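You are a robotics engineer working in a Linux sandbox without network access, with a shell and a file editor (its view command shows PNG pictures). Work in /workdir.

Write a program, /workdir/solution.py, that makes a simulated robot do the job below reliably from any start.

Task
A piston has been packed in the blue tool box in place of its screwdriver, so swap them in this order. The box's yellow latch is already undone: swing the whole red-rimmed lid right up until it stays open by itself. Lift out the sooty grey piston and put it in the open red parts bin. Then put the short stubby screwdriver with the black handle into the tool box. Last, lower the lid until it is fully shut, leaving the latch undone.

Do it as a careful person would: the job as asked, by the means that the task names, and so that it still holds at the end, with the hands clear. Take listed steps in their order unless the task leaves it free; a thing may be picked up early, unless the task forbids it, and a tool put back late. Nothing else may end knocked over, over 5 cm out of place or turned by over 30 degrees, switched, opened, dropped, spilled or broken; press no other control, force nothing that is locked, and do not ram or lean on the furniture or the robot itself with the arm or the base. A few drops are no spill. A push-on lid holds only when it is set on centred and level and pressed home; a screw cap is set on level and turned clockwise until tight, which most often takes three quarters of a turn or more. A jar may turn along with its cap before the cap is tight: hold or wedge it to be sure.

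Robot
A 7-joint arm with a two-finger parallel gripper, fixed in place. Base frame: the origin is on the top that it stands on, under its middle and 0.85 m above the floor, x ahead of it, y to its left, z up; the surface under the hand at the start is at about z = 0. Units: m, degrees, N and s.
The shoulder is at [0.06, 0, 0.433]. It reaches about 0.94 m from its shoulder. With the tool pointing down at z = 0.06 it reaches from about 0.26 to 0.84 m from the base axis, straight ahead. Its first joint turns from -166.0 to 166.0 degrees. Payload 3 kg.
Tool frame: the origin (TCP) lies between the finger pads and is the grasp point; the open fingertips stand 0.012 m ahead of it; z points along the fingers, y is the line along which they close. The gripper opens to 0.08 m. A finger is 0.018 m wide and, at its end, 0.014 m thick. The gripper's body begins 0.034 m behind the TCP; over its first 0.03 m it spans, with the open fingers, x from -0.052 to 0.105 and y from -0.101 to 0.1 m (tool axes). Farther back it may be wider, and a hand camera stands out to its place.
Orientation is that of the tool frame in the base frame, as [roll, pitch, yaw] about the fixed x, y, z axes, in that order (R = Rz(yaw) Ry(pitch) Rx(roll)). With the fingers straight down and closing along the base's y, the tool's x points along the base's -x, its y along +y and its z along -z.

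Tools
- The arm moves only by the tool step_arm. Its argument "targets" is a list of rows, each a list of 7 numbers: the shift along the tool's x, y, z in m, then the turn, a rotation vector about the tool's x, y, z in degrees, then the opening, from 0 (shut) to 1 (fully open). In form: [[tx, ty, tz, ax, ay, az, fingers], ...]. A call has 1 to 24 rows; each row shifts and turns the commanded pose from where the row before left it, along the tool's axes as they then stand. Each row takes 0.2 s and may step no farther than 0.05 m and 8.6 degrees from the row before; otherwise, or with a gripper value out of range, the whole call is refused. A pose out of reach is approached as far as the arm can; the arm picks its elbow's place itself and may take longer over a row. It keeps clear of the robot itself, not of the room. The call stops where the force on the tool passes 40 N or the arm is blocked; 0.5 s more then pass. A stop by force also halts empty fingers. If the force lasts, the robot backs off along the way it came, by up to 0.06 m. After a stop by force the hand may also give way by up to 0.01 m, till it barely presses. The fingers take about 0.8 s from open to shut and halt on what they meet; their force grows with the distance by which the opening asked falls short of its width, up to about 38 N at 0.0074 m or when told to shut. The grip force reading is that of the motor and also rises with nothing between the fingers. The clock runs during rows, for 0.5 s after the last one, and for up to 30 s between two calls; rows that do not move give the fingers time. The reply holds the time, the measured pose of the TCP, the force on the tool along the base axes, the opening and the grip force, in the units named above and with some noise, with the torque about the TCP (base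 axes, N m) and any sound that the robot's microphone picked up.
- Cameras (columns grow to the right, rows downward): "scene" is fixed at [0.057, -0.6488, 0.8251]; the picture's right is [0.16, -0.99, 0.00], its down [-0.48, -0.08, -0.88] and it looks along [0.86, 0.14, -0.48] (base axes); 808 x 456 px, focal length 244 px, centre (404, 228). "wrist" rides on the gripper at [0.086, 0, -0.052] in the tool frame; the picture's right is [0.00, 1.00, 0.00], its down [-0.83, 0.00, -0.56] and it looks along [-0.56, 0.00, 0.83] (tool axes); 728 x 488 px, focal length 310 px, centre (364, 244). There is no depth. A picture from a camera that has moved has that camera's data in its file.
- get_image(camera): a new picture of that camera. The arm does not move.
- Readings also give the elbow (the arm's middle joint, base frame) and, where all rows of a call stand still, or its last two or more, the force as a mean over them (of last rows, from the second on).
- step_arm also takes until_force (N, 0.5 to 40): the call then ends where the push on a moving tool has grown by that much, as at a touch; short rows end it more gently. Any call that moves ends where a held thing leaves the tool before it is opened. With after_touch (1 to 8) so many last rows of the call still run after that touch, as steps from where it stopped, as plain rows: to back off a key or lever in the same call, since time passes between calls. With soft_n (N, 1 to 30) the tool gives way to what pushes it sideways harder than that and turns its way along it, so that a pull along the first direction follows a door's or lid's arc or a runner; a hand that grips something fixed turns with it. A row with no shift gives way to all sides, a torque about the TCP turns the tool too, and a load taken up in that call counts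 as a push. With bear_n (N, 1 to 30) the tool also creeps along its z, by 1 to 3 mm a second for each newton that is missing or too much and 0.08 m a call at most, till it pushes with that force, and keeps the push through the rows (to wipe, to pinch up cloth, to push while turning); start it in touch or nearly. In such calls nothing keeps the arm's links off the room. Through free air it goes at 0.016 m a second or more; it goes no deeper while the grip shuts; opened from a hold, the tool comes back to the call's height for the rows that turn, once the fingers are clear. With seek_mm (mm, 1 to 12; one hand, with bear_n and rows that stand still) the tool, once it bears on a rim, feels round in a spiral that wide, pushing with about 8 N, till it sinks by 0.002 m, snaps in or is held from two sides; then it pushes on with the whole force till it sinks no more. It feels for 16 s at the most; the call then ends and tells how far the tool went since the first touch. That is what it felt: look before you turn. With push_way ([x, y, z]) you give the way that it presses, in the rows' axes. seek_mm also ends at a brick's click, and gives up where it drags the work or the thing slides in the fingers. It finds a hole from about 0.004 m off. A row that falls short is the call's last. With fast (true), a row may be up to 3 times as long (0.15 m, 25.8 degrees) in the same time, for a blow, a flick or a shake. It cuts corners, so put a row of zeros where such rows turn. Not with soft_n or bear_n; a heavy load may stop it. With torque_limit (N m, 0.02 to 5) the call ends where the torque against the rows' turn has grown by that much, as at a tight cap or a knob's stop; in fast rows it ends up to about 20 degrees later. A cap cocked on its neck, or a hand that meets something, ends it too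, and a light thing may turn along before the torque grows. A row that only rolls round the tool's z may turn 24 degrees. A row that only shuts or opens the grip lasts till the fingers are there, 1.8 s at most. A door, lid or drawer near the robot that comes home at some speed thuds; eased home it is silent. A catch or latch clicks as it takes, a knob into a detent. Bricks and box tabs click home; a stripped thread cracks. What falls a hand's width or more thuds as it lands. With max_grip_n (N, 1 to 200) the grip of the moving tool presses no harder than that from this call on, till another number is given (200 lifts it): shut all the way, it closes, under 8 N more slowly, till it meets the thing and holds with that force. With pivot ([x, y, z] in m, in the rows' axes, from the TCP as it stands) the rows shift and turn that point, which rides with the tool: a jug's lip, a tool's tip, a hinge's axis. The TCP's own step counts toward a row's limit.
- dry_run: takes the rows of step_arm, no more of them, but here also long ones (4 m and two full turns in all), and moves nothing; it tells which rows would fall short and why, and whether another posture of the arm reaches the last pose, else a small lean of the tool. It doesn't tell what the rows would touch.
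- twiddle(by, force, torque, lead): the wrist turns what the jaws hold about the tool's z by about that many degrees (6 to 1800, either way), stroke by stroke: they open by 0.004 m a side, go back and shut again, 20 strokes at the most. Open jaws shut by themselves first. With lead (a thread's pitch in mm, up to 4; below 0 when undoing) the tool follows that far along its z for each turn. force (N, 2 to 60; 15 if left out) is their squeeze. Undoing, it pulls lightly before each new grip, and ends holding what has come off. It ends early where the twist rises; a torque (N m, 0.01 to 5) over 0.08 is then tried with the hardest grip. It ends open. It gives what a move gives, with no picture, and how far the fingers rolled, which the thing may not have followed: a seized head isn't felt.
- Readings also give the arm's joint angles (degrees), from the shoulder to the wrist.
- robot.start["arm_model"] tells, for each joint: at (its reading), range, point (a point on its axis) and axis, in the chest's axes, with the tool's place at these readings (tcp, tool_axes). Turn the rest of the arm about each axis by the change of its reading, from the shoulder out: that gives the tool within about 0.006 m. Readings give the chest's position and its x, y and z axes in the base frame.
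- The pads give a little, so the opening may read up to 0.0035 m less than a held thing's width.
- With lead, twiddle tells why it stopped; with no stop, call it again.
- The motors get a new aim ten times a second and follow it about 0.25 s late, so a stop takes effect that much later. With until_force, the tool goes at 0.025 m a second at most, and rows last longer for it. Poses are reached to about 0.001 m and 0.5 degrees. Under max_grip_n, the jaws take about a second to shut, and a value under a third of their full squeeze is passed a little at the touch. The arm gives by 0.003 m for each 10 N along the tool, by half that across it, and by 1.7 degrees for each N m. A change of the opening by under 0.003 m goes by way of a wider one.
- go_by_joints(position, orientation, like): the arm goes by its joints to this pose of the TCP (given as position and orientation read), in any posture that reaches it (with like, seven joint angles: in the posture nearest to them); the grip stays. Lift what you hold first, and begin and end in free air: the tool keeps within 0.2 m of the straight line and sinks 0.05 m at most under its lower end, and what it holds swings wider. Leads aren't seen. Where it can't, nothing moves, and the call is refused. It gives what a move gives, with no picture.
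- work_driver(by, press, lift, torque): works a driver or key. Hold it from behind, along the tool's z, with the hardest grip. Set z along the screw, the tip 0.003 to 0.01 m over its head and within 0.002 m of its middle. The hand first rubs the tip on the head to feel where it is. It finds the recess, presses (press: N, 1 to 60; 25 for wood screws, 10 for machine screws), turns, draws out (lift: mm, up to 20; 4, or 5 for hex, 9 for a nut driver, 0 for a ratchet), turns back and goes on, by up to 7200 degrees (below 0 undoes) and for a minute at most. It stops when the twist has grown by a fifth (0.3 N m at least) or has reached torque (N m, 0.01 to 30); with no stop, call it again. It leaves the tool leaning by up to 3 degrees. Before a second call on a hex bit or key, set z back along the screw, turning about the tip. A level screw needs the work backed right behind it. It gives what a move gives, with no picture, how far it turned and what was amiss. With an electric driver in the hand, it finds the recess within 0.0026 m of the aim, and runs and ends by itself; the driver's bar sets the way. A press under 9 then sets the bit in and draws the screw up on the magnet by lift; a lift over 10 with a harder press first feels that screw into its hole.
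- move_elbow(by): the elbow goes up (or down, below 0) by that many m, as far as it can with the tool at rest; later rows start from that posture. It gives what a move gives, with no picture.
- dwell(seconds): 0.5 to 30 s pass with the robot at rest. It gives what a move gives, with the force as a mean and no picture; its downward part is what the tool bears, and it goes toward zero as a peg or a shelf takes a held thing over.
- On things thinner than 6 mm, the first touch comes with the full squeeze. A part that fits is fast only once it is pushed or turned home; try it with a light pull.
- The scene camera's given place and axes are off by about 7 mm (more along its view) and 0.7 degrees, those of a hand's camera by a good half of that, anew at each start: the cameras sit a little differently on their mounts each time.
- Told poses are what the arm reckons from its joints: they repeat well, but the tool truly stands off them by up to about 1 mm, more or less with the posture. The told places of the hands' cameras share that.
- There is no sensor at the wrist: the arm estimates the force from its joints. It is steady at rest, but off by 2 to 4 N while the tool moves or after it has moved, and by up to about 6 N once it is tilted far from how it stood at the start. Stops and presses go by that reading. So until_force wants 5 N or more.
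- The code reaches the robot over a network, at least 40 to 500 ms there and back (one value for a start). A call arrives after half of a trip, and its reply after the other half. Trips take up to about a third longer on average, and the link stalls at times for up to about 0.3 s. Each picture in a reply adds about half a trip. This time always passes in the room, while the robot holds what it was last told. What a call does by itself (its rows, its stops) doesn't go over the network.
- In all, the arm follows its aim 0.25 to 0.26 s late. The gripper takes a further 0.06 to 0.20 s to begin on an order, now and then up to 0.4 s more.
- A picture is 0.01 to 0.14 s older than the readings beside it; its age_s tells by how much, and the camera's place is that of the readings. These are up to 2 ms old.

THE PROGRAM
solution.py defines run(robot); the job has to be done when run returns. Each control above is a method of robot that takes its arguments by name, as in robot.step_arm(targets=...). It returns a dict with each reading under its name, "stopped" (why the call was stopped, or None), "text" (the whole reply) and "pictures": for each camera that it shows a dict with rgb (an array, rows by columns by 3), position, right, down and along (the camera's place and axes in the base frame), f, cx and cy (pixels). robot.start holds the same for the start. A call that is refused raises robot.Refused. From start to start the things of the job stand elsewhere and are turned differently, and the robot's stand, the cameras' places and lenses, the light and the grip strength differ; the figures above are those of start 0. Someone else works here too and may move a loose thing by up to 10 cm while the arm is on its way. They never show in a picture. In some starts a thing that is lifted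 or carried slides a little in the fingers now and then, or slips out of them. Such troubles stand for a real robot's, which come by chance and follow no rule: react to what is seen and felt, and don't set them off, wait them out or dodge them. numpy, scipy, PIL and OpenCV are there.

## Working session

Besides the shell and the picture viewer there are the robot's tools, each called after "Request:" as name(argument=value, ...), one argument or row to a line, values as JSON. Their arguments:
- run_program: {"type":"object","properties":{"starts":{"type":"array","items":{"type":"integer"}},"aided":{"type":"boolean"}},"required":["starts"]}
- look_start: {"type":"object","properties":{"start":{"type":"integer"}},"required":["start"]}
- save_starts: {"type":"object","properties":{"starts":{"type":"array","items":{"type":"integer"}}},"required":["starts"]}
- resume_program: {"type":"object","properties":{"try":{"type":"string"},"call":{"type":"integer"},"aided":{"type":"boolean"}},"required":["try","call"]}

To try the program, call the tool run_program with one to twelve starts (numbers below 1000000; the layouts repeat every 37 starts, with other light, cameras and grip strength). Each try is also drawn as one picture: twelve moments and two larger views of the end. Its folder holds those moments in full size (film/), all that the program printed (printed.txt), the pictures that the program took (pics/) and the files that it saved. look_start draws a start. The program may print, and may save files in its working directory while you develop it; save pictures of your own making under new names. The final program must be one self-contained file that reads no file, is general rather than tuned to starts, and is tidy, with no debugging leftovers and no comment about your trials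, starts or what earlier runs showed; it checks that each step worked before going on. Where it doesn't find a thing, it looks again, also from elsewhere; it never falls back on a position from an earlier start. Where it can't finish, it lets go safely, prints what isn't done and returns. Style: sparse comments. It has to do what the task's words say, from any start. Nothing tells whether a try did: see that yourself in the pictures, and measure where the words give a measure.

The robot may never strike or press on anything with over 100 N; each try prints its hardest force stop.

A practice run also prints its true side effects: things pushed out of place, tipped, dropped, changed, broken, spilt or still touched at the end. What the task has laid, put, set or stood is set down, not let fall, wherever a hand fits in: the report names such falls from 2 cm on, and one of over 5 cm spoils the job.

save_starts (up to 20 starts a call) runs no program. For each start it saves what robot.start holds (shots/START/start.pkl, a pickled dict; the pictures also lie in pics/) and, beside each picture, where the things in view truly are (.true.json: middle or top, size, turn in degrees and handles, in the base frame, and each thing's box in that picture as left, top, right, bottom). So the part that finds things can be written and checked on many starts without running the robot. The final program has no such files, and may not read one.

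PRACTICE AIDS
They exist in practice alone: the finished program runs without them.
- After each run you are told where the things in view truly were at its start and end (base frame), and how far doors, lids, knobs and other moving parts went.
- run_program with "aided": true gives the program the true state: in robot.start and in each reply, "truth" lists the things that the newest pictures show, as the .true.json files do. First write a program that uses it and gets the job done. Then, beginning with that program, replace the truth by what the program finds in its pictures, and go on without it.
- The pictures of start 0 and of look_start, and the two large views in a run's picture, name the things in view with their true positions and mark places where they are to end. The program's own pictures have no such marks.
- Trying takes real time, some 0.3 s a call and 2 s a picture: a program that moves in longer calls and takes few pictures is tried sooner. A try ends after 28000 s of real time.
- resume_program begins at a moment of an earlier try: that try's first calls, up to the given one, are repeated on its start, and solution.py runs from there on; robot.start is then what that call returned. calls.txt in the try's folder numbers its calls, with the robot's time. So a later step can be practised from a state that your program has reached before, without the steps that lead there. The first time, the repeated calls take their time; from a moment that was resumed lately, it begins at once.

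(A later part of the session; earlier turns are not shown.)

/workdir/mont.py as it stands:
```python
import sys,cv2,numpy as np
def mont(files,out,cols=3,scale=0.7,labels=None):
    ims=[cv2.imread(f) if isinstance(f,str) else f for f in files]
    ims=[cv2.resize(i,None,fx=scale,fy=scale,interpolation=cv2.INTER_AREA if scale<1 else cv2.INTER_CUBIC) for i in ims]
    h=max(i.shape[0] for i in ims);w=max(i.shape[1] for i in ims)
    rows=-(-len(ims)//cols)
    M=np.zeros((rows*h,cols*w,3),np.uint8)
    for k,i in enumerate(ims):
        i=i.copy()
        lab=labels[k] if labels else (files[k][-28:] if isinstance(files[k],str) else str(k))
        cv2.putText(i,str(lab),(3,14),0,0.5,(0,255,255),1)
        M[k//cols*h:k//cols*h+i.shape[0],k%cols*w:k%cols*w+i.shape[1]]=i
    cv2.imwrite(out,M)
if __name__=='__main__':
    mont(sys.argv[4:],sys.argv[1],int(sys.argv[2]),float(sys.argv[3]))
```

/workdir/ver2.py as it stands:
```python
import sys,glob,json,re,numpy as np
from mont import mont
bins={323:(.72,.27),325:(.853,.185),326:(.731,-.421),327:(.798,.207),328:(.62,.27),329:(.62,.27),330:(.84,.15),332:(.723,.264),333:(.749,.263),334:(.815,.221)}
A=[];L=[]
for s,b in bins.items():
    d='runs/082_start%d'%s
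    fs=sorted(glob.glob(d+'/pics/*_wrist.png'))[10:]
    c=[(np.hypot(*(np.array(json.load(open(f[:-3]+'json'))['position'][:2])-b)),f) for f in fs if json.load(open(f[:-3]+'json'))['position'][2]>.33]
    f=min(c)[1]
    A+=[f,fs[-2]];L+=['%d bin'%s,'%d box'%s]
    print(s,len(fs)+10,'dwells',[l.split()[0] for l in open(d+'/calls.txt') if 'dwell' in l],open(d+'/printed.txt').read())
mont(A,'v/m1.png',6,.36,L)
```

View /workdir/v/m1.png

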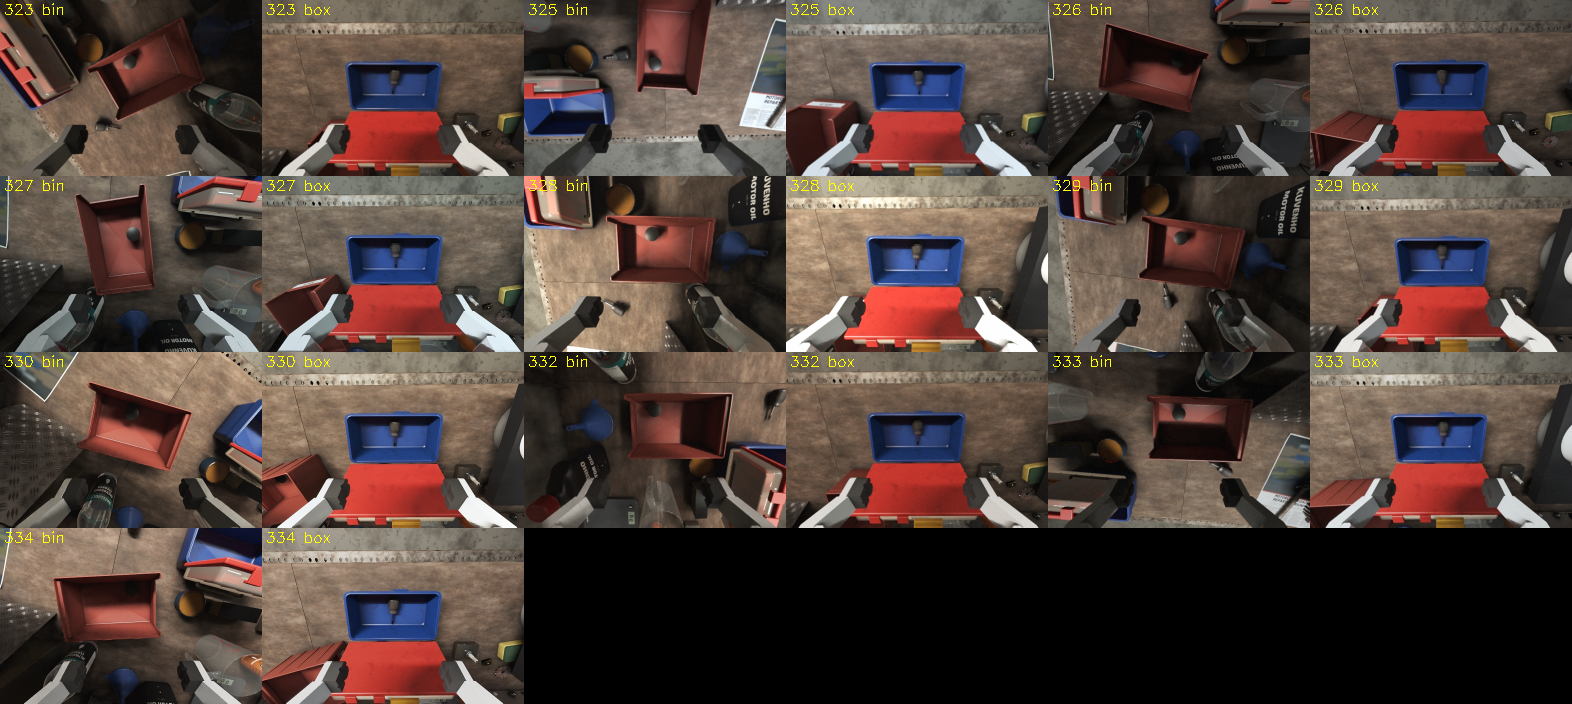

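Request:
run_program(
  starts=[335,336,337,338,339,340,341,342,343,344,345,346],
)

```text
start 335: the program ran to its end; ended at 415 s after 166 calls; force stops 0; side effects: none; picture: runs/087_start335/film.png
truly, at the start (base frame, m): tool box lid middle [0.6, 0.004, 0.096], turned to -0.0 degrees (shut 0.0, open 100.0); stubby screwdriver middle [0.798, 0.079, 0.017], turned 139.0 degrees; bottom right small-parts cabinet drawer middle [0.246, 0.545, 0.449], slid to 0.0 (shut 0.0, open 0.125); M10 nut middle [0.246, 0.547, 0.509], turned 70.0 degrees; third right small-parts cabinet drawer middle [0.246, 0.545, 0.522], slid to 0.0 (shut 0.0, open 0.125); degreaser bottle trigger middle [0.291, 0.29, 0.18], turned to -0.0 degrees (shut 0.0, open 20.0); second right small-parts cabinet drawer middle [0.246, 0.545, 0.595], slid to 0.0 (shut 0.0, open 0.125); lid middle [0.64, 0.51, 0.216], turned 10.0 degrees; top right small-parts cabinet drawer middle [0.246, 0.545, 0.668], slid to 0.0 (shut 0.0, open 0.125); M8 x 40 bolt middle [0.149, 0.544, 0.437], turned 90.0 degrees; bottom third small-parts cabinet drawer middle [0.149, 0.545, 0.449], slid to 0.0 (shut 0.0, open 0.125); measuring jug middle [0.52, 0.3, 0.073], turned 20.0 degrees; third third small-parts cabinet drawer middle [0.149, 0.545, 0.522], slid to 0.0 (shut 0.0, open 0.125); degreaser bottle middle [0.32, 0.3, 0.112], turned 20.0 degrees; second third small-parts cabinet drawer middle [0.149, 0.545, 0.595], slid to 0.0 (shut 0.0, open 0.125)
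truly, at the end (base frame, m): tool box lid middle [0.589, 0.005, 0.096], turned to -0.0 degrees (shut 0.0, open 100.0); sooty piston middle [0.733, 0.225, 0.028], turned -63.0 degrees; clear organiser cover middle [0.59, 0.005, 0.118], turned to -0.0 degrees (shut 0.0, open 85.0); left red clip middle [0.613, -0.065, 0.104], turned to 0.0 degrees (shut 0.0, open 80.0); yellow latch middle [0.568, -0.092, 0.102], turned to 79.6 degrees (shut 0.0, open 80.0); right red clip middle [0.663, -0.065, 0.104], turned to -0.0 degrees (shut 0.0, open 80.0); blue tool box middle [0.589, 0.001, 0.044], turned 0.0 degrees; new air filter middle [0.5, 0.15, 0.027], turned 4.0 degrees; open grease tin middle [0.64, 0.16, 0.018], turned 0.0 degrees; measuring jug middle [0.52, 0.3, 0.073], turned 20.0 degrees; new spark plug middle [0.33, 0.16, 0.044], turned 0.0 degrees; spark plug stand middle [0.33, 0.16, 0.011], turned 0.0 degrees; parts bin middle [0.77, 0.27, 0.063], turned 0.0 degrees; degreaser bottle trigger middle [0.291, 0.29, 0.18], turned to -0.0 degrees (shut 0.0, open 20.0)
truly, parts that move: tool box lid turns from 0 (shut) to 100 (open) degrees: -0 at the start, -0 to 100 on the way, -0 at the end; bottom right small-parts cabinet drawer slides from 0 (shut) to 125 (open) mm: 0 at the start, 0 to 0 on the way, 0 at the end; third right small-parts cabinet drawer slides from 0 (shut) to 125 (open) mm: 0 at the start, 0 to 0 on the way, 0 at the end; degreaser bottle trigger turns from 0 (shut) to 20 (open) degrees: -0 at the start, -0 to -0 on the way, -0 at the end; second right small-parts cabinet drawer slides from 0 (shut) to 125 (open) mm: 0 at the start, 0 to 0 on the way, 0 at the end; top right small-parts cabinet drawer slides from 0 (shut) to 125 (open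) mm: 0 at the start, 0 to 0 on the way, 0 at the end; bottom third small-parts cabinet drawer slides from 0 (shut) to 125 (open) mm: 0 at the start, 0 to 0 on the way, 0 at the end; third third small-parts cabinet drawer slides from 0 (shut) to 125 (open) mm: 0 at the start, 0 to 0 on the way, 0 at the end

start 336: the program ran to its end; ended at 256 s after 115 calls; force stops 0; side effects: none; picture: runs/087_start336/film.png
truly, at the start (base frame, m): tool box lid middle [0.55, 0.004, 0.096], turned to -0.0 degrees (shut 0.0, open 100.0); stubby screwdriver middle [0.798, -0.068, 0.017], turned 113.0 degrees; degreaser bottle trigger middle [0.241, 0.29, 0.18], turned to -0.0 degrees (shut 0.0, open 20.0); lid middle [0.59, 0.51, 0.216], turned 10.0 degrees; bottom right small-parts cabinet drawer middle [0.196, 0.545, 0.449], slid to 0.0 (shut 0.0, open 0.125); third right small-parts cabinet drawer middle [0.196, 0.545, 0.522], slid to 0.0 (shut 0.0, open 0.125); measuring jug middle [0.47, 0.3, 0.073], turned 20.0 degrees; second right small-parts cabinet drawer middle [0.196, 0.545, 0.595], slid to 0.0 (shut 0.0, open 0.125); degreaser bottle middle [0.27, 0.3, 0.112], turned 20.0 degrees; clear organiser cover middle [0.551, 0.004, 0.118], turned to -0.0 degrees (shut 0.0, open 85.0); top right small-parts cabinet drawer middle [0.196, 0.545, 0.668], slid to 0.0 (shut 0.0, open 0.125); new air filter middle [0.45, 0.15, 0.027], turned 4.0 degrees
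truly, at the end (base frame, m): tool box lid middle [0.544, 0.0, 0.096], turned to -0.0 degrees (shut 0.0, open 100.0); sooty piston middle [0.678, 0.256, 0.028], turned -83.0 degrees; parts bin top [0.72, 0.27, 0.004], turned 0.0 degrees; clear organiser cover middle [0.546, -0.001, 0.118], turned to -0.0 degrees (shut 0.0, open 85.0); left red clip middle [0.567, -0.07, 0.104], turned to -0.0 degrees (shut 0.0, open 80.0); yellow latch middle [0.521, -0.096, 0.102], turned to 79.1 degrees (shut 0.0, open 80.0); right red clip middle [0.617, -0.072, 0.104], turned to -0.0 degrees (shut 0.0, open 80.0); blue tool box middle [0.544, -0.004, 0.044], turned -2.0 degrees; new air filter middle [0.45, 0.15, 0.027], turned 4.0 degrees; open grease tin middle [0.59, 0.16, 0.018], turned 0.0 degrees; measuring jug middle [0.47, 0.3, 0.073], turned 20.0 degrees; new spark plug middle [0.28, 0.16, 0.044], turned 0.0 degrees; spark plug stand middle [0.28, 0.16, 0.011], turned 0.0 degrees; parts bin middle [0.72, 0.27, 0.063], turned 0.0 degrees
truly, parts that move: tool box lid turns from 0 (shut) to 100 (open) degrees: -0 at the start, -0 to 100 on the way, -0 at the end; degreaser bottle trigger turns from 0 (shut) to 20 (open) degrees: -0 at the start, -0 to -0 on the way, -0 at the end; bottom right small-parts cabinet drawer slides from 0 (shut) to 125 (open) mm: 0 at the start, 0 to 0 on the way, 0 at the end; third right small-parts cabinet drawer slides from 0 (shut) to 125 (open) mm: 0 at the start, 0 to 0 on the way, 0 at the end; second right small-parts cabinet drawer slides from 0 (shut) to 125 (open) mm: 0 at the start, 0 to 0 on the way, 0 at the end; clear organiser cover turns from 0 (shut) to 85 (open) degrees: -0 at the start, -0 to 0.4 on the way, -0 at the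 end; top right small-parts cabinet drawer slides from 0 (shut) to 125 (open) mm: 0 at the start, 0 to 0 on the way, 0 at the end; left red clip turns from 0 (shut) to 80 (open) degrees: -0 at the start, -0 to -0 on the way, -0 at the end

start 337: the program ran to its end; ended at 557 s after 185 calls; force stops 0; side effects: none; picture: runs/087_start337/film.png
truly, at the start (base frame, m): tool box lid middle [0.55, 0.004, 0.096], turned to -0.0 degrees (shut 0.0, open 100.0); stubby screwdriver middle [0.869, -0.099, 0.017], turned 150.0 degrees; clear organiser cover middle [0.551, 0.004, 0.118], turned to -0.0 degrees (shut 0.0, open 85.0); left red clip middle [0.574, -0.066, 0.104], turned to -0.0 degrees (shut 0.0, open 80.0); yellow latch middle [0.529, -0.093, 0.102], turned to 79.8 degrees (shut 0.0, open 80.0); right red clip middle [0.624, -0.066, 0.104], turned to -0.0 degrees (shut 0.0, open 80.0); blue tool box middle [0.55, 0.0, 0.044], turned 0.0 degrees; new air filter middle [0.45, 0.15, 0.027], turned 4.0 degrees; open grease tin middle [0.59, 0.16, 0.018], turned 0.0 degrees; measuring jug middle [0.47, 0.3, 0.073], turned 20.0 degrees; new spark plug middle [0.28, 0.16, 0.044], turned 0.0 degrees; parts bin middle [0.82, 0.119, 0.063], turned -158.0 degrees; degreaser bottle trigger middle [0.241, 0.29, 0.18], turned to -0.0 degrees (shut 0.0, open 20.0)
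truly, at the end (base frame, m): tool box lid middle [0.549, 0.004, 0.096], turned to -0.0 degrees (shut 0.0, open 100.0); clear organiser cover middle [0.55, 0.004, 0.118], turned to -0.0 degrees (shut 0.0, open 85.0); left red clip middle [0.572, -0.065, 0.104], turned to 0.0 degrees (shut 0.0, open 80.0); yellow latch middle [0.527, -0.092, 0.102], turned to 79.5 degrees (shut 0.0, open 80.0); right red clip middle [0.622, -0.066, 0.104], turned to 0.0 degrees (shut 0.0, open 80.0); blue tool box middle [0.549, 0.001, 0.044], turned -1.0 degrees; new air filter middle [0.45, 0.15, 0.027], turned 4.0 degrees; open grease tin middle [0.59, 0.16, 0.018], turned 0.0 degrees; parts bin middle [0.82, 0.119, 0.063], turned -158.0 degrees; measuring jug middle [0.47, 0.3, 0.073], turned 20.0 degrees; new spark plug middle [0.28, 0.16, 0.044], turned 0.0 degrees; spark plug stand middle [0.28, 0.16, 0.011], turned 0.0 degrees
truly, parts that move: tool box lid turns from 0 (shut) to 100 (open) degrees: -0 at the start, -0 to 100 on the way, -0 at the end; clear organiser cover turns from 0 (shut) to 85 (open) degrees: -0 at the start, -0 to 0.4 on the way, -0 at the end; left red clip turns from 0 (shut) to 80 (open) degrees: -0 at the start, -0 to -0 on the way, 0 at the end; yellow latch turns from 0 (shut) to 80 (open) degrees: 79.8 at the start, 79.4 to 80 on the way, 79.5 at the end; right red clip turns from 0 (shut) to 80 (open) degrees: -0 at the start, -0 to -0 on the way, 0 at the end; degreaser bottle trigger turns from 0 (shut) to 20 (open) degrees: -0 at the start, -0 to -0 on the way, -0 at the end; kitchen scale tare button slides from 0 (shut) to 2 (open) mm: -0 at the start, -0 to -0 on the way, -0 at the end

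start 338: the program ran to its end; ended at 260 s after 110 calls; force stops 0; side effects: none; picture: runs/087_start338/film.png
truly, at the start (base frame, m): tool box lid middle [0.45, 0.004, 0.096], turned to -0.0 degrees (shut 0.0, open 100.0); parts bin top [0.753, 0.176, 0.004], turned -93.0 degrees; stubby screwdriver middle [0.884, 0.018, 0.017], turned 45.0 degrees; clear organiser cover middle [0.451, 0.004, 0.118], turned to -0.0 degrees (shut 0.0, open 85.0); left red clip middle [0.474, -0.066, 0.104], turned to -0.0 degrees (shut 0.0, open 80.0); right red clip middle [0.524, -0.066, 0.104], turned to -0.0 degrees (shut 0.0, open 80.0); yellow latch middle [0.429, -0.093, 0.102], turned to 79.8 degrees (shut 0.0, open 80.0); blue tool box middle [0.45, 0.0, 0.044], turned 0.0 degrees; new air filter middle [0.35, 0.15, 0.027], turned 4.0 degrees; open grease tin middle [0.49, 0.16, 0.018], turned 0.0 degrees
truly, at the end (base frame, m): tool box lid middle [0.45, 0.012, 0.096], turned to -0.0 degrees (shut 0.0, open 100.0); sooty piston middle [0.723, 0.227, 0.028], turned -162.0 degrees; clear organiser cover middle [0.451, 0.012, 0.118], turned to -0.0 degrees (shut 0.0, open 85.0); left red clip middle [0.475, -0.058, 0.104], turned to -0.0 degrees (shut 0.0, open 80.0); yellow latch middle [0.43, -0.085, 0.102], turned to 79.8 degrees (shut 0.0, open 80.0); right red clip middle [0.525, -0.057, 0.104], turned to -0.0 degrees (shut 0.0, open 80.0); blue tool box middle [0.45, 0.008, 0.044], turned 0.0 degrees; open grease tin middle [0.49, 0.16, 0.018], turned 0.0 degrees; new air filter middle [0.35, 0.15, 0.027], turned 4.0 degrees; measuring jug middle [0.37, 0.3, 0.073], turned 20.0 degrees; new spark plug middle [0.18, 0.16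, 0.044], turned 0.0 degrees; spark plug stand middle [0.18, 0.16, 0.011], turned 0.0 degrees; parts bin middle [0.753, 0.176, 0.063], turned -93.0 degrees; degreaser bottle trigger middle [0.141, 0.29, 0.18], turned to -0.0 degrees (shut 0.0, open 20.0)
truly, parts that move: tool box lid turns from 0 (shut) to 100 (open) degrees: -0 at the start, -0 to 100 on the way, -0 at the end; clear organiser cover turns from 0 (shut) to 85 (open) degrees: -0 at the start, -0 to 0.4 on the way, -0 at the end; left red clip turns from 0 (shut) to 80 (open) degrees: -0 at the start, -0 to -0 on the way, -0 at the end; right red clip turns from 0 (shut) to 80 (open) degrees: -0 at the start, -0 to -0 on the way, -0 at the end; yellow latch turns from 0 (shut) to 80 (open) degrees: 79.8 at the start, 79.7 to 80 on the way, 79.8 at the end; degreaser bottle trigger turns from 0 (shut) to 20 (open) degrees: -0 at the start, -0 to -0 on the way, -0 at the end; kitchen scale tare button slides from 0 (shut) to 2 (open) mm: -0 at the start, -0 to -0 on the way, -0 at the end

start 339: the program ran to its end; ended at 276 s after 116 calls; force stops 0; side effects: none; picture: runs/087_start339/film.png
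truly, at the start (base frame, m): tool box lid middle [0.45, 0.004, 0.096], turned to -0.0 degrees (shut 0.0, open 100.0); parts bin top [0.682, 0.171, 0.004], turned -85.0 degrees; stubby screwdriver middle [0.826, 0.036, 0.017], turned 169.0 degrees; clear organiser cover middle [0.451, 0.004, 0.118], turned to -0.0 degrees (shut 0.0, open 85.0); measuring jug middle [0.37, 0.3, 0.073], turned 20.0 degrees; open grease tin middle [0.49, 0.16, 0.018], turned 0.0 degrees; left red clip middle [0.474, -0.066, 0.104], turned to -0.0 degrees (shut 0.0, open 80.0); new air filter middle [0.35, 0.15, 0.027], turned 4.0 degrees; right red clip middle [0.524, -0.066, 0.104], turned to -0.0 degrees (shut 0.0, open 80.0); yellow latch middle [0.429, -0.093, 0.102], turned to 79.8 degrees (shut 0.0, open 80.0); blue tool box middle [0.45, 0.0, 0.044], turned 0.0 degrees; lid middle [0.49, 0.51, 0.216], turned 10.0 degrees; parts bin middle [0.682, 0.171, 0.063], turned -85.0 degrees; degreaser bottle middle [0.17, 0.3, 0.112], turned 20.0 degrees; lid middle [0.78, 0.41, 0.236], turned 10.0 degrees; new spark plug middle [0.18, 0.16, 0.044], turned 0.0 degrees
truly, at the end (base frame, m): tool box lid middle [0.449, 0.005, 0.096], turned to -0.0 degrees (shut 0.0, open 100.0); clear organiser cover middle [0.45, 0.005, 0.118], turned to -0.0 degrees (shut 0.0, open 85.0); left red clip middle [0.473, -0.064, 0.104], turned to 0.0 degrees (shut 0.0, open 80.0); yellow latch middle [0.428, -0.091, 0.102], turned to 79.6 degrees (shut 0.0, open 80.0); right red clip middle [0.523, -0.064, 0.104], turned to 0.0 degrees (shut 0.0, open 80.0); blue tool box middle [0.449, 0.002, 0.044], turned 0.0 degrees; new air filter middle [0.35, 0.15, 0.027], turned 4.0 degrees; open grease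 tin middle [0.49, 0.16, 0.018], turned 0.0 degrees; parts bin middle [0.682, 0.171, 0.063], turned -85.0 degrees; measuring jug middle [0.37, 0.3, 0.073], turned 20.0 degrees; new spark plug middle [0.18, 0.16, 0.044], turned 0.0 degrees; spark plug stand middle [0.18, 0.16, 0.011], turned 0.0 degrees
truly, parts that move: tool box lid turns from 0 (shut) to 100 (open) degrees: -0 at the start, -0 to 100 on the way, -0 at the end; clear organiser cover turns from 0 (shut) to 85 (open) degrees: -0 at the start, -0 to 0.4 on the way, -0 at the end; left red clip turns from 0 (shut) to 80 (open) degrees: -0 at the start, -0 to -0 on the way, 0 at the end; right red clip turns from 0 (shut) to 80 (open) degrees: -0 at the start, -0 to -0 on the way, 0 at the end; yellow latch turns from 0 (shut) to 80 (open) degrees: 79.8 at the start, 79.4 to 80 on the way, 79.6 at the end; kitchen scale tare button slides from 0 (shut) to 2 (open) mm: -0 at the start, -0 to -0 on the way, -0 at the end; degreaser bottle trigger turns from 0 (shut) to 20 (open) degrees: -0 at the start, -0 to -0 on the way, -0 at the end

start 340: the program ran to its end; ended at 445 s after 169 calls; force stops 0; side effects: none; picture: runs/087_start340/film.png
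truly, at the start (base frame, m): tool box lid middle [0.55, 0.004, 0.096], turned to -0.0 degrees (shut 0.0, open 100.0); stubby screwdriver middle [0.785, -0.015, 0.017], turned -93.0 degrees; yellow latch middle [0.529, -0.093, 0.102], turned to 79.8 degrees (shut 0.0, open 80.0); left red clip middle [0.574, -0.066, 0.104], turned to -0.0 degrees (shut 0.0, open 80.0); clear organiser cover middle [0.551, 0.004, 0.118], turned to -0.0 degrees (shut 0.0, open 85.0); right red clip middle [0.624, -0.066, 0.104], turned to -0.0 degrees (shut 0.0, open 80.0); blue tool box middle [0.55, 0.0, 0.044], turned 0.0 degrees
truly, at the end (base frame, m): tool box lid middle [0.547, 0.009, 0.096], turned to -0.0 degrees (shut 0.0, open 100.0); sooty piston middle [0.831, 0.085, 0.028], turned -64.0 degrees; clear organiser cover middle [0.548, 0.009, 0.118], turned to -0.0 degrees (shut 0.0, open 85.0); left red clip middle [0.57, -0.06, 0.104], turned to -0.0 degrees (shut 0.0, open 80.0); yellow latch middle [0.525, -0.087, 0.102], turned to 79.8 degrees (shut 0.0, open 80.0); right red clip middle [0.62, -0.061, 0.104], turned to -0.0 degrees (shut 0.0, open 80.0); blue tool box middle [0.547, 0.005, 0.044], turned -1.0 degrees; new air filter middle [0.45, 0.15, 0.027], turned 4.0 degrees; open grease tin middle [0.59, 0.16, 0.018], turned 0.0 degrees; measuring jug middle [0.47, 0.3, 0.073], turned 20.0 degrees; new spark plug middle [0.28, 0.16, 0.044], turned 0.0 degrees; spark plug stand middle [0.28, 0.16, 0.011], turned 0.0 degrees; parts bin middle [0.849, 0.173, 0.063], turned -4.0 degrees; degreaser bottle trigger middle [0.241, 0.29, 0.18], turned to -0.0 degrees (shut 0.0, open 20.0)
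truly, parts that move: tool box lid turns from 0 (shut) to 100 (open) degrees: -0 at the start, -0 to 100 on the way, -0 at the end; yellow latch turns from 0 (shut) to 80 (open) degrees: 79.8 at the start, 79.4 to 80 on the way, 79.8 at the end; left red clip turns from 0 (shut) to 80 (open) degrees: -0 at the start, -0 to -0 on the way, -0 at the end; clear organiser cover turns from 0 (shut) to 85 (open) degrees: -0 at the start, -0 to 0.4 on the way, -0 at the end; right red clip turns from 0 (shut) to 80 (open) degrees: -0 at the start, -0 to -0 on the way, -0 at the end; degreaser bottle trigger turns from 0 (shut) to 20 (open) degrees: -0 at the start, -0 to -0 on the way, -0 at the end; kitchen scale tare button slides from 0 (shut) to 2 (open) mm: -0 at the start, -0 to -0 on the way, -0 at the end

start 341: the program ran to its end; ended at 265 s after 106 calls; force stops 0; side effects: none; picture: runs/087_start341/film.png
truly, at the start (base frame, m): tool box lid middle [0.55, 0.004, 0.096], turned to -0.0 degrees (shut 0.0, open 100.0); stubby screwdriver middle [0.727, -0.08, 0.017], turned 131.0 degrees; yellow latch middle [0.529, -0.093, 0.102], turned to 79.8 degrees (shut 0.0, open 80.0); clear organiser cover middle [0.551, 0.004, 0.118], turned to -0.0 degrees (shut 0.0, open 85.0); left red clip middle [0.574, -0.066, 0.104], turned to -0.0 degrees (shut 0.0, open 80.0); right red clip middle [0.624, -0.066, 0.104], turned to -0.0 degrees (shut 0.0, open 80.0); blue tool box middle [0.55, 0.0, 0.044], turned 0.0 degrees
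truly, at the end (base frame, m): tool box lid middle [0.549, 0.0, 0.096], turned to -0.0 degrees (shut 0.0, open 100.0); clear organiser cover middle [0.55, 0.0, 0.118], turned to -0.0 degrees (shut 0.0, open 85.0); left red clip middle [0.573, -0.07, 0.104], turned to -0.0 degrees (shut 0.0, open 80.0); yellow latch middle [0.527, -0.097, 0.101], turned to 77.7 degrees (shut 0.0, open 80.0); right red clip middle [0.623, -0.07, 0.104], turned to -0.0 degrees (shut 0.0, open 80.0); blue tool box middle [0.549, -0.004, 0.044], turned 0.0 degrees; new air filter middle [0.45, 0.15, 0.027], turned 4.0 degrees; open grease tin middle [0.59, 0.16, 0.018], turned 0.0 degrees; measuring jug middle [0.47, 0.3, 0.073], turned 20.0 degrees; new spark plug middle [0.28, 0.16, 0.044], turned 0.0 degrees; spark plug stand middle [0.28, 0.16, 0.011], turned 0.0 degrees
truly, parts that move: tool box lid turns from 0 (shut) to 100 (open) degrees: -0 at the start, -0 to 100 on the way, -0 at the end; yellow latch turns from 0 (shut) to 80 (open) degrees: 79.8 at the start, 76.2 to 79.8 on the way, 77.7 at the end; clear organiser cover turns from 0 (shut) to 85 (open) degrees: -0 at the start, -0 to 0.4 on the way, -0 at the end; left red clip turns from 0 (shut) to 80 (open) degrees: -0 at the start, -0 to -0 on the way, -0 at the end; right red clip turns from 0 (shut) to 80 (open) degrees: -0 at the start, -0 to -0 on the way, -0 at the end; degreaser bottle trigger turns from 0 (shut) to 20 (open) degrees: -0 at the start, -0 to -0 on the way, -0 at the end; kitchen scale tare button slides from 0 (shut) to 2 (open) mm: -0 at the start, -0 to -0 on the way, -0 at the end

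start 342: the program ran to its end; ended at 263 s after 111 calls; force stops 0; side effects: none; picture: runs/087_start342/film.png
truly, at the start (base frame, m): tool box lid middle [0.45, 0.004, 0.096], turned to -0.0 degrees (shut 0.0, open 100.0); parts bin top [0.634, 0.305, 0.004], turned 176.0 degrees; stubby screwdriver middle [0.886, 0.009, 0.017], turned 33.0 degrees; clear organiser cover middle [0.451, 0.004, 0.118], turned to -0.0 degrees (shut 0.0, open 85.0); left red clip middle [0.474, -0.066, 0.104], turned to -0.0 degrees (shut 0.0, open 80.0); right red clip middle [0.524, -0.066, 0.104], turned to -0.0 degrees (shut 0.0, open 80.0); yellow latch middle [0.429, -0.093, 0.102], turned to 79.8 degrees (shut 0.0, open 80.0); blue tool box middle [0.45, 0.0, 0.044], turned 0.0 degrees; new air filter middle [0.35, 0.15, 0.027], turned 4.0 degrees; open grease tin middle [0.49, 0.16, 0.018], turned 0.0 degrees; measuring jug middle [0.37, 0.3, 0.073], turned 20.0 degrees
truly, at the end (base frame, m): tool box lid middle [0.451, 0.005, 0.096], turned to -0.0 degrees (shut 0.0, open 100.0); sooty piston middle [0.68, 0.34, 0.028], turned 94.0 degrees; clear organiser cover middle [0.453, 0.005, 0.118], turned to -0.0 degrees (shut 0.0, open 85.0); left red clip middle [0.475, -0.064, 0.104], turned to -0.0 degrees (shut 0.0, open 80.0); yellow latch middle [0.43, -0.091, 0.102], turned to 79.1 degrees (shut 0.0, open 80.0); right red clip middle [0.525, -0.065, 0.104], turned to -0.0 degrees (shut 0.0, open 80.0); blue tool box middle [0.451, 0.001, 0.044], turned 0.0 degrees; open grease tin middle [0.49, 0.16, 0.018], turned 0.0 degrees; new air filter middle [0.35, 0.15, 0.027], turned 4.0 degrees; measuring jug middle [0.37, 0.3, 0.073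], turned 20.0 degrees; new spark plug middle [0.18, 0.16, 0.044], turned 0.0 degrees; spark plug stand middle [0.18, 0.16, 0.011], turned 0.0 degrees; parts bin middle [0.634, 0.305, 0.063], turned 176.0 degrees
truly, parts that move: tool box lid turns from 0 (shut) to 100 (open) degrees: -0 at the start, -0 to 100 on the way, -0 at the end; clear organiser cover turns from 0 (shut) to 85 (open) degrees: -0 at the start, -0 to 0.4 on the way, -0 at the end; left red clip turns from 0 (shut) to 80 (open) degrees: -0 at the start, -0 to -0 on the way, -0 at the end; right red clip turns from 0 (shut) to 80 (open) degrees: -0 at the start, -0 to -0 on the way, -0 at the end; yellow latch turns from 0 (shut) to 80 (open) degrees: 79.8 at the start, 79.1 to 80 on the way, 79.1 at the end; kitchen scale tare button slides from 0 (shut) to 2 (open) mm: -0 at the start, -0 to -0 on the way, -0 at the end

start 343: the program ran to its end; ended at 381 s after 157 calls; force stops 0; side effects: none; picture: runs/087_start343/film.png
truly, at the start (base frame, m): tool box lid middle [0.45, 0.004, 0.096], turned to -0.0 degrees (shut 0.0, open 100.0); parts bin top [0.705, 0.219, 0.004], turned -118.0 degrees; stubby screwdriver middle [0.869, -0.001, 0.017], turned 110.0 degrees; lid middle [0.49, 0.51, 0.216], turned 10.0 degrees; measuring jug middle [0.37, 0.3, 0.073], turned 20.0 degrees; clear organiser cover middle [0.451, 0.004, 0.118], turned to -0.0 degrees (shut 0.0, open 85.0); new air filter middle [0.35, 0.15, 0.027], turned 4.0 degrees; open grease tin middle [0.49, 0.16, 0.018], turned 0.0 degrees; degreaser bottle middle [0.17, 0.3, 0.112], turned 20.0 degrees; left red clip middle [0.474, -0.066, 0.104], turned to -0.0 degrees (shut 0.0, open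 80.0); right red clip middle [0.524, -0.066, 0.104], turned to -0.0 degrees (shut 0.0, open 80.0)
truly, at the end (base frame, m): tool box lid middle [0.449, 0.01, 0.096], turned to -0.0 degrees (shut 0.0, open 100.0); clear organiser cover middle [0.45, 0.01, 0.118], turned to -0.0 degrees (shut 0.0, open 85.0); left red clip middle [0.472, -0.059, 0.104], turned to -0.0 degrees (shut 0.0, open 80.0); yellow latch middle [0.427, -0.086, 0.102], turned to 79.8 degrees (shut 0.0, open 80.0); right red clip middle [0.522, -0.06, 0.104], turned to -0.0 degrees (shut 0.0, open 80.0); blue tool box middle [0.449, 0.007, 0.044], turned 0.0 degrees; new air filter middle [0.35, 0.15, 0.027], turned 4.0 degrees; open grease tin middle [0.49, 0.16, 0.018], turned 0.0 degrees; measuring jug middle [0.37, 0.3, 0.073], turned 20.0 degrees; new spark plug middle [0.18, 0.16, 0.044], turned 0.0 degrees; spark plug stand middle [0.18, 0.16, 0.011], turned 0.0 degrees; parts bin middle [0.705, 0.219, 0.063], turned -118.0 degrees
truly, parts that move: tool box lid turns from 0 (shut) to 100 (open) degrees: -0 at the start, -0 to 100 on the way, -0 at the end; clear organiser cover turns from 0 (shut) to 85 (open) degrees: -0 at the start, -0 to 0.4 on the way, -0 at the end; left red clip turns from 0 (shut) to 80 (open) degrees: -0 at the start, -0 to -0 on the way, -0 at the end; right red clip turns from 0 (shut) to 80 (open) degrees: -0 at the start, -0 to -0 on the way, -0 at the end; yellow latch turns from 0 (shut) to 80 (open) degrees: 79.8 at the start, 79.3 to 80 on the way, 79.8 at the end; kitchen scale tare button slides from 0 (shut) to 2 (open) mm: -0 at the start, -0 to -0 on the way, -0 at the end

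start 344: the program ran to its end; ended at 375 s after 136 calls; force stops 0; side effects: none; picture: runs/087_start344/film.png
truly, at the start (base frame, m): tool box lid middle [0.45, 0.004, 0.096], turned to -0.0 degrees (shut 0.0, open 100.0); stubby screwdriver middle [0.854, -0.044, 0.017], turned -155.0 degrees; lid middle [0.49, 0.51, 0.216], turned 10.0 degrees; motor oil bottle middle [0.49, 0.51, 0.112], turned 10.0 degrees; measuring jug middle [0.37, 0.3, 0.073], turned 20.0 degrees; degreaser bottle middle [0.17, 0.3, 0.112], turned 20.0 degrees; kitchen scale tare button middle [0.305, 0.404, 0.019], slid to -0.0 (shut 0.0, open 0.002); lid middle [0.78, 0.41, 0.236], turned 10.0 degrees; kitchen scale middle [0.25, 0.49, 0.009], turned 0.0 degrees
truly, at the end (base frame, m): tool box lid middle [0.452, 0.008, 0.096], turned to -0.0 degrees (shut 0.0, open 100.0); clear organiser cover middle [0.453, 0.007, 0.118], turned to -0.0 degrees (shut 0.0, open 85.0); left red clip middle [0.477, -0.062, 0.104], turned to -0.0 degrees (shut 0.0, open 80.0); yellow latch middle [0.432, -0.089, 0.102], turned to 79.8 degrees (shut 0.0, open 80.0); right red clip middle [0.527, -0.062, 0.104], turned to -0.0 degrees (shut 0.0, open 80.0); blue tool box middle [0.452, 0.004, 0.044], turned 0.0 degrees; open grease tin middle [0.49, 0.16, 0.018], turned 0.0 degrees; new air filter middle [0.35, 0.15, 0.027], turned 4.0 degrees; measuring jug middle [0.37, 0.3, 0.073], turned 20.0 degrees; parts bin middle [0.726, 0.146, 0.063], turned 17.0 degrees; new spark plug middle [0.18, 0.16, 0.044], turned 0.0 degrees; spark plug stand middle [0.18, 0.16, 0.011], turned 0.0 degrees
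truly, parts that move: tool box lid turns from 0 (shut) to 100 (open) degrees: -0 at the start, -0 to 100 on the way, -0 at the end; kitchen scale tare button slides from 0 (shut) to 2 (open) mm: -0 at the start, -0 to -0 on the way, -0 at the end; clear organiser cover turns from 0 (shut) to 85 (open) degrees: -0 at the start, -0 to 0.4 on the way, -0 at the end; left red clip turns from 0 (shut) to 80 (open) degrees: -0 at the start, -0 to -0 on the way, -0 at the end; yellow latch turns from 0 (shut) to 80 (open) degrees: 79.8 at the start, 79.1 to 80 on the way, 79.8 at the end; right red clip turns from 0 (shut) to 80 (open) degrees: -0 at the start, -0 to -0 on the way, -0 at the end; degreaser bottle trigger turns from 0 (shut) to 20 (open) degrees: -0 at the start, -0 to -0 on the way, -0 at the end

start 345: the program ran to its end; ended at 344 s after 134 calls; force stops 0; side effects: none; picture: runs/087_start345/film.png
truly, at the start (base frame, m): tool box lid middle [0.55, 0.004, 0.096], turned to -0.0 degrees (shut 0.0, open 100.0); stubby screwdriver middle [0.891, -0.061, 0.017], turned 141.0 degrees; degreaser bottle trigger middle [0.241, 0.29, 0.18], turned to -0.0 degrees (shut 0.0, open 20.0); degreaser bottle middle [0.27, 0.3, 0.112], turned 20.0 degrees; bottom right small-parts cabinet drawer middle [0.196, 0.545, 0.449], slid to 0.0 (shut 0.0, open 0.125); measuring jug middle [0.47, 0.3, 0.073], turned 20.0 degrees; new spark plug middle [0.28, 0.16, 0.044], turned 0.0 degrees; spark plug stand middle [0.28, 0.16, 0.011], turned 0.0 degrees; new air filter middle [0.45, 0.15, 0.027], turned 4.0 degrees; kitchen scale tare button middle [0.405, 0.404, 0.019], slid to -0.0 (shut 0.0, open 0.002); lid middle [0.59, 0.51,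 0.216], turned 10.0 degrees; brass jet block middle [0.18, 0.22, 0.009], turned 20.0 degrees; bath lid middle [0.03, 0.452, 0.196], turned 0.0 degrees; ultrasonic bath plug middle [0.25, 0.618, 0.16], turned 0.0 degrees; kitchen scale middle [0.35, 0.49, 0.009], turned 0.0 degrees; clear organiser cover middle [0.551, 0.004, 0.118], turned to -0.0 degrees (shut 0.0, open 85.0)
truly, at the end (base frame, m): tool box lid middle [0.546, 0.001, 0.096], turned to -0.0 degrees (shut 0.0, open 100.0); sooty piston middle [0.867, 0.136, 0.028], turned 4.0 degrees; parts bin top [0.847, 0.137, 0.004], turned 93.0 degrees; clear organiser cover middle [0.548, 0.001, 0.118], turned to -0.0 degrees (shut 0.0, open 85.0); left red clip middle [0.57, -0.068, 0.104], turned to 0.0 degrees (shut 0.0, open 80.0); yellow latch middle [0.525, -0.095, 0.102], turned to 79.2 degrees (shut 0.0, open 80.0); right red clip middle [0.62, -0.068, 0.104], turned to 0.0 degrees (shut 0.0, open 80.0); blue tool box middle [0.546, -0.003, 0.044], turned 0.0 degrees; new air filter middle [0.45, 0.15, 0.027], turned 4.0 degrees; open grease tin middle [0.59, 0.16, 0.018], turned 0.0 degrees; measuring jug middle [0.47, 0.3, 0.073], turned 20.0 degrees; new spark plug middle [0.28, 0.16, 0.044], turned 0.0 degrees; parts bin middle [0.847, 0.137, 0.063], turned 93.0 degrees; spark plug stand middle [0.28, 0.16, 0.011], turned 0.0 degrees
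truly, parts that move: tool box lid turns from 0 (shut) to 100 (open) degrees: -0 at the start, -0 to 100 on the way, -0 at the end; degreaser bottle trigger turns from 0 (shut) to 20 (open) degrees: -0 at the start, -0 to -0 on the way, -0 at the end; bottom right small-parts cabinet drawer slides from 0 (shut) to 125 (open) mm: 0 at the start, 0 to 0 on the way, 0 at the end; kitchen scale tare button slides from 0 (shut) to 2 (open) mm: -0 at the start, -0 to -0 on the way, -0 at the end; clear organiser cover turns from 0 (shut) to 85 (open) degrees: -0 at the start, -0 to 0.4 on the way, -0 at the end; left red clip turns from 0 (shut) to 80 (open) degrees: -0 at the start, -0 to -0 on the way, 0 at the end; yellow latch turns from 0 (shut) to 80 (open) degrees: 79.8 at the start, 78.1 to 80 on the way, 79.2 at the end; right red clip turns from 0 (shut) to 80 (open) degrees: -0 at the start, -0 to -0 on the way, 0 at the end

start 346: the program ran to its end; ended at 464 s after 194 calls; force stops 0; side effects: none; picture: runs/087_start346/film.png
truly, at the start (base frame, m): tool box lid middle [0.45, 0.004, 0.096], turned to -0.0 degrees (shut 0.0, open 100.0); parts bin top [0.658, 0.225, 0.004], turned -173.0 degrees; stubby screwdriver middle [0.828, 0.214, 0.017], turned 10.0 degrees; lid middle [0.49, 0.51, 0.216], turned 10.0 degrees; measuring jug middle [0.37, 0.3, 0.073], turned 20.0 degrees; lid middle [0.78, 0.41, 0.236], turned 10.0 degrees; clear organiser cover middle [0.451, 0.004, 0.118], turned to -0.0 degrees (shut 0.0, open 85.0); motor oil bottle middle [0.49, 0.51, 0.112], turned 10.0 degrees; open grease tin middle [0.49, 0.16, 0.018], turned 0.0 degrees
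truly, at the end (base frame, m): tool box lid middle [0.449, 0.0, 0.096], turned to -0.0 degrees (shut 0.0, open 100.0); clear organiser cover middle [0.45, 0.0, 0.118], turned to -0.0 degrees (shut 0.0, open 85.0); left red clip middle [0.473, -0.069, 0.104], turned to -0.0 degrees (shut 0.0, open 80.0); yellow latch middle [0.428, -0.096, 0.102], turned to 79.4 degrees (shut 0.0, open 80.0); right red clip middle [0.523, -0.069, 0.104], turned to -0.0 degrees (shut 0.0, open 80.0); blue tool box middle [0.449, -0.004, 0.044], turned 0.0 degrees; new air filter middle [0.35, 0.15, 0.027], turned 4.0 degrees; open grease tin middle [0.49, 0.16, 0.018], turned 0.0 degrees; measuring jug middle [0.37, 0.3, 0.073], turned 20.0 degrees; parts bin middle [0.658, 0.225, 0.063], turned -173.0 degrees; new spark plug middle [0.18, 0.16, 0.044], turned 0.0 degrees; spark plug stand middle [0.18, 0.16, 0.011], turned 0.0 degrees
truly, parts that move: tool box lid turns from 0 (shut) to 100 (open) degrees: -0 at the start, -0 to 100 on the way, -0 at the end; clear organiser cover turns from 0 (shut) to 85 (open) degrees: -0 at the start, -0 to 0.4 on the way, -0 at the end; left red clip turns from 0 (shut) to 80 (open) degrees: -0 at the start, -0 to -0 on the way, -0 at the end; yellow latch turns from 0 (shut) to 80 (open) degrees: 79.8 at the start, 77.7 to 79.8 on the way, 79.4 at the end; right red clip turns from 0 (shut) to 80 (open) degrees: -0 at the start, -0 to -0 on the way, -0 at the end; kitchen scale tare button slides from 0 (shut) to 2 (open) mm: -0 at the start, -0 to -0 on the way, -0 at the end; degreaser bottle trigger turns from 0 (shut) to 20 (open) degrees: -0 at the start, -0 to -0 on the way, -0 at the end; ultrasonic bath power button slides from 0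 (shut) to 2 (open) mm: -0 at the start, -0 to -0 on the way, -0 at the end
```

```bash
cd /workdir && sed -i 's/^bins=.*/bins={335:(.77,.27),336:(.72,.27),337:(.82,.119),338:(.753,.176),339:(.682,.171),340:(.849,.173),341:(.87,.19),342:(.634,.305),343:(.705,.219),344:(.726,.146),345:(.847,.137),346:(.658,.225)}/; s/082_start/087_start/' ver2.py && python ver2.py; cmp solution.py runs/087_start346/solution.py && echo same; grep -nE "LOG|SAVE|open\(|pickle|truth|print\(|^import|^from" solution.py; grep -n "#" solution.py | cut -c1-170
```

```text
335 29 dwells [] 
336 23 dwells [] 
337 34 dwells [] 
338 19 dwells [] 
339 19 dwells [] 
340 31 dwells ['90', '146'] 
341 19 dwells [] 
342 19 dwells [] 
343 27 dwells ['77', '127', '129'] 
344 21 dwells ['108'] 
345 21 dwells ['111'] 
346 34 dwells ['134', '166'] 
same
2:import collections
3:import copy
4:import functools
5:import itertools
7:import cv2
8:import numpy as np
9:from scipy.optimize import least_squares
10:from scipy.spatial.transform import Rotation
11:from scipy.special import softmax
617:    def footprint(x, y):
713:        def footprint(x, y):
1712:            print(f"Stopped because {trouble}. Not done: " + "; ".join(name for name, _ in steps[number:]) + ".")
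26:# ---------------------------------------------------------------- geometry
100:# ---------------------------------------------------------------- the arm
142:        # Below zero the pose is out of reach; from one on it is comfortable.
146:# ---------------------------------------------------------------- shapes of the things, in m
162:# The box's y points from the latch to the hinge, the bin's from its low front to its back.
277:        # With the hand in line with the forearm the wrist might turn over, so it is tilted meanwhile.
314:# ---------------------------------------------------------------- pictures
431:# ---------------------------------------------------------------- finding things
666:    # The bin itself is paler where it gleams and redder in the shade.
709:        # It is brown inside, which shows when it stands on its crown.
730:# ---------------------------------------------------------------- room for the arm
799:# Balls round the wrist and forearm: offsets along the wrist's axis and the forearm, and the radius.
803:HEADROOM = 0.605  # a shelf hangs over the bench
805:DRIFTS = (10, -10)  # the elbow strays a little while the arm moves
848:        # The box stands at the bench's front edge, and the floor beyond may look like bench.
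909:# ---------------------------------------------------------------- choosing poses
1000:            # Its ends can be gripped well off the axis, but one of them is hollow.
1006:        # The screwdriver only fits into the box with its tip away from the hand camera.
1132:    sag = (0.012 - held[:, 2].min()) * Z  # the load may slide as far as the fingertips
1141:        # What slips out may bounce, and rolls mostly along the line on which the fingers close.
1165:# ---------------------------------------------------------------- the job
1185:    # -- what is known
1204:    # -- moving
1234:        # The elbow is swung low down, because rising or sinking past the shoulder's height may reverse it.
1256:        # The elbow changes sides where the upper arm passes the vertical.
1268:    # -- looking
1411:    # -- the lid
1440:    # -- picking up and setting down
1465:            # A thing that was found again where this look missed it is merely hidden from here.
1495:        # A thing that has slid in the fingers touches down early, so a stop alone is no reason to go back.
1623:        # As a last resort the hand may graze something, since it goes down by feel.
1666:    # -- the steps
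```

View /workdir/v/m1.png

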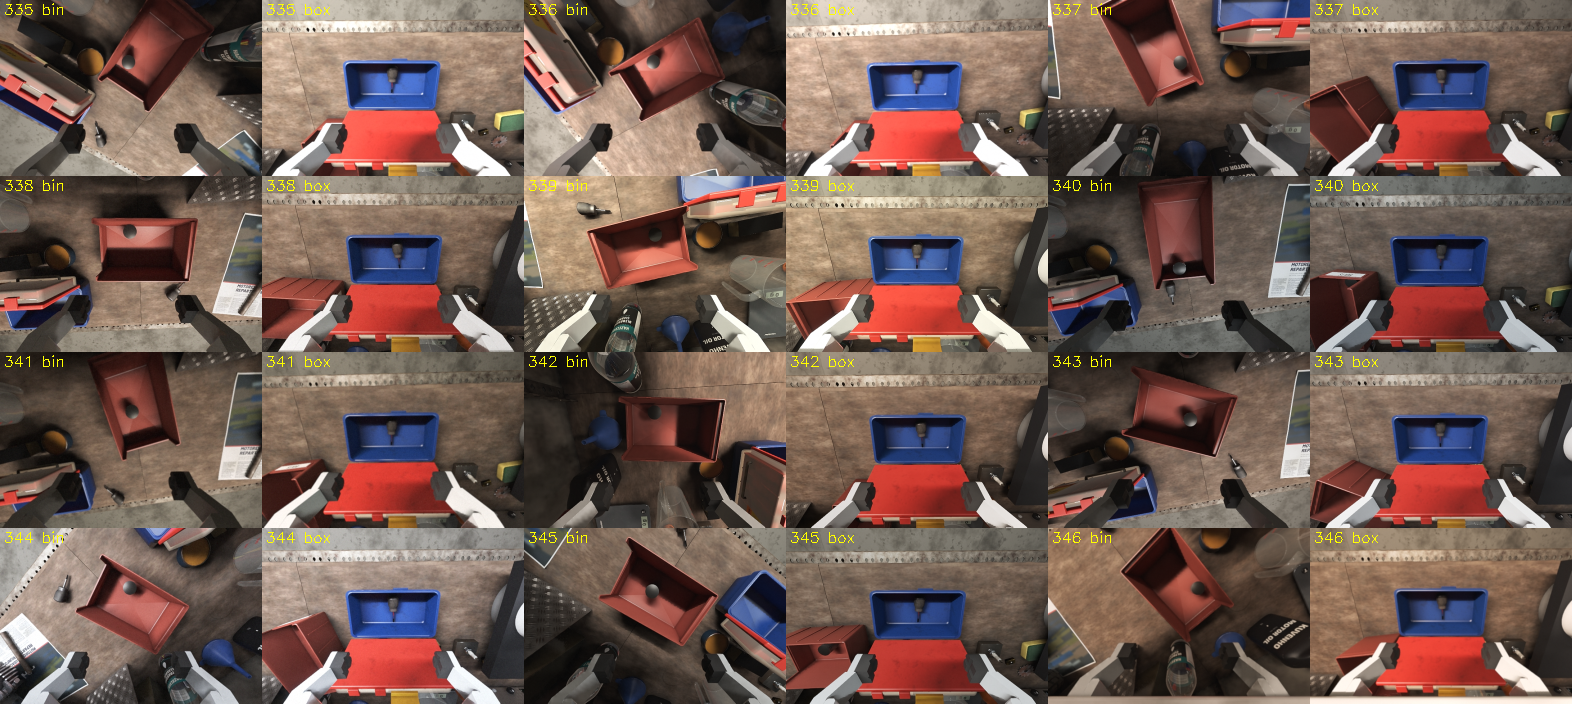

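```bash
cd /workdir && python - <<'EOF'
import glob
from mont import mont
fs=[];L=[]
for s in (337,346):
    f=sorted(glob.glob('runs/087_start%d/pics/*_wrist.png'%s))[10:]
    fs+=f;L+=['%d %s'%(s,x[-13:-10]) for x in f]
mont(fs,'v/m1.png',8,.27,L)
EOF
```

```text
(no output)
```

View /workdir/v/m1.png

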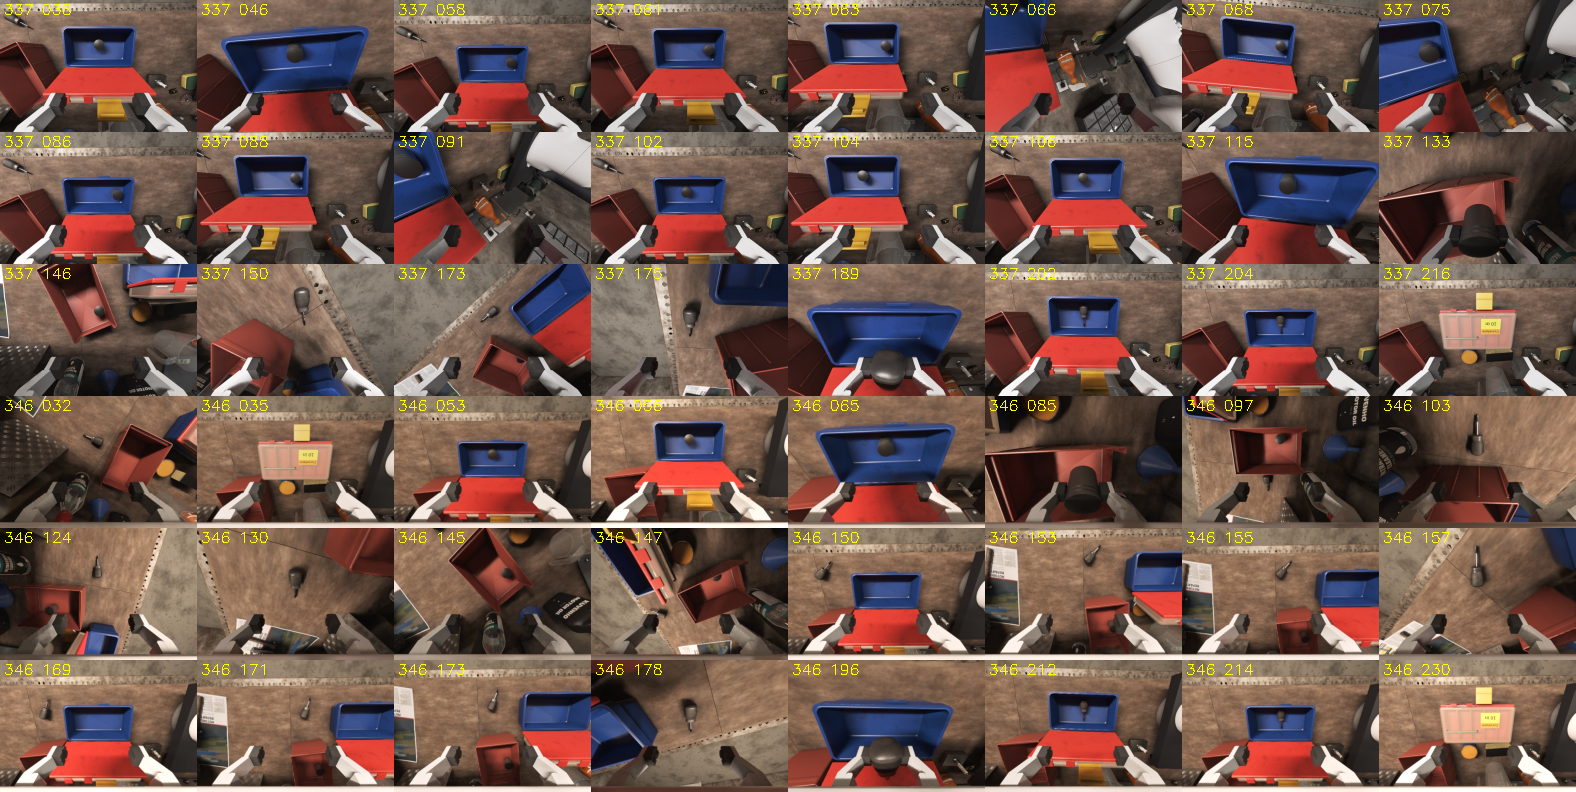

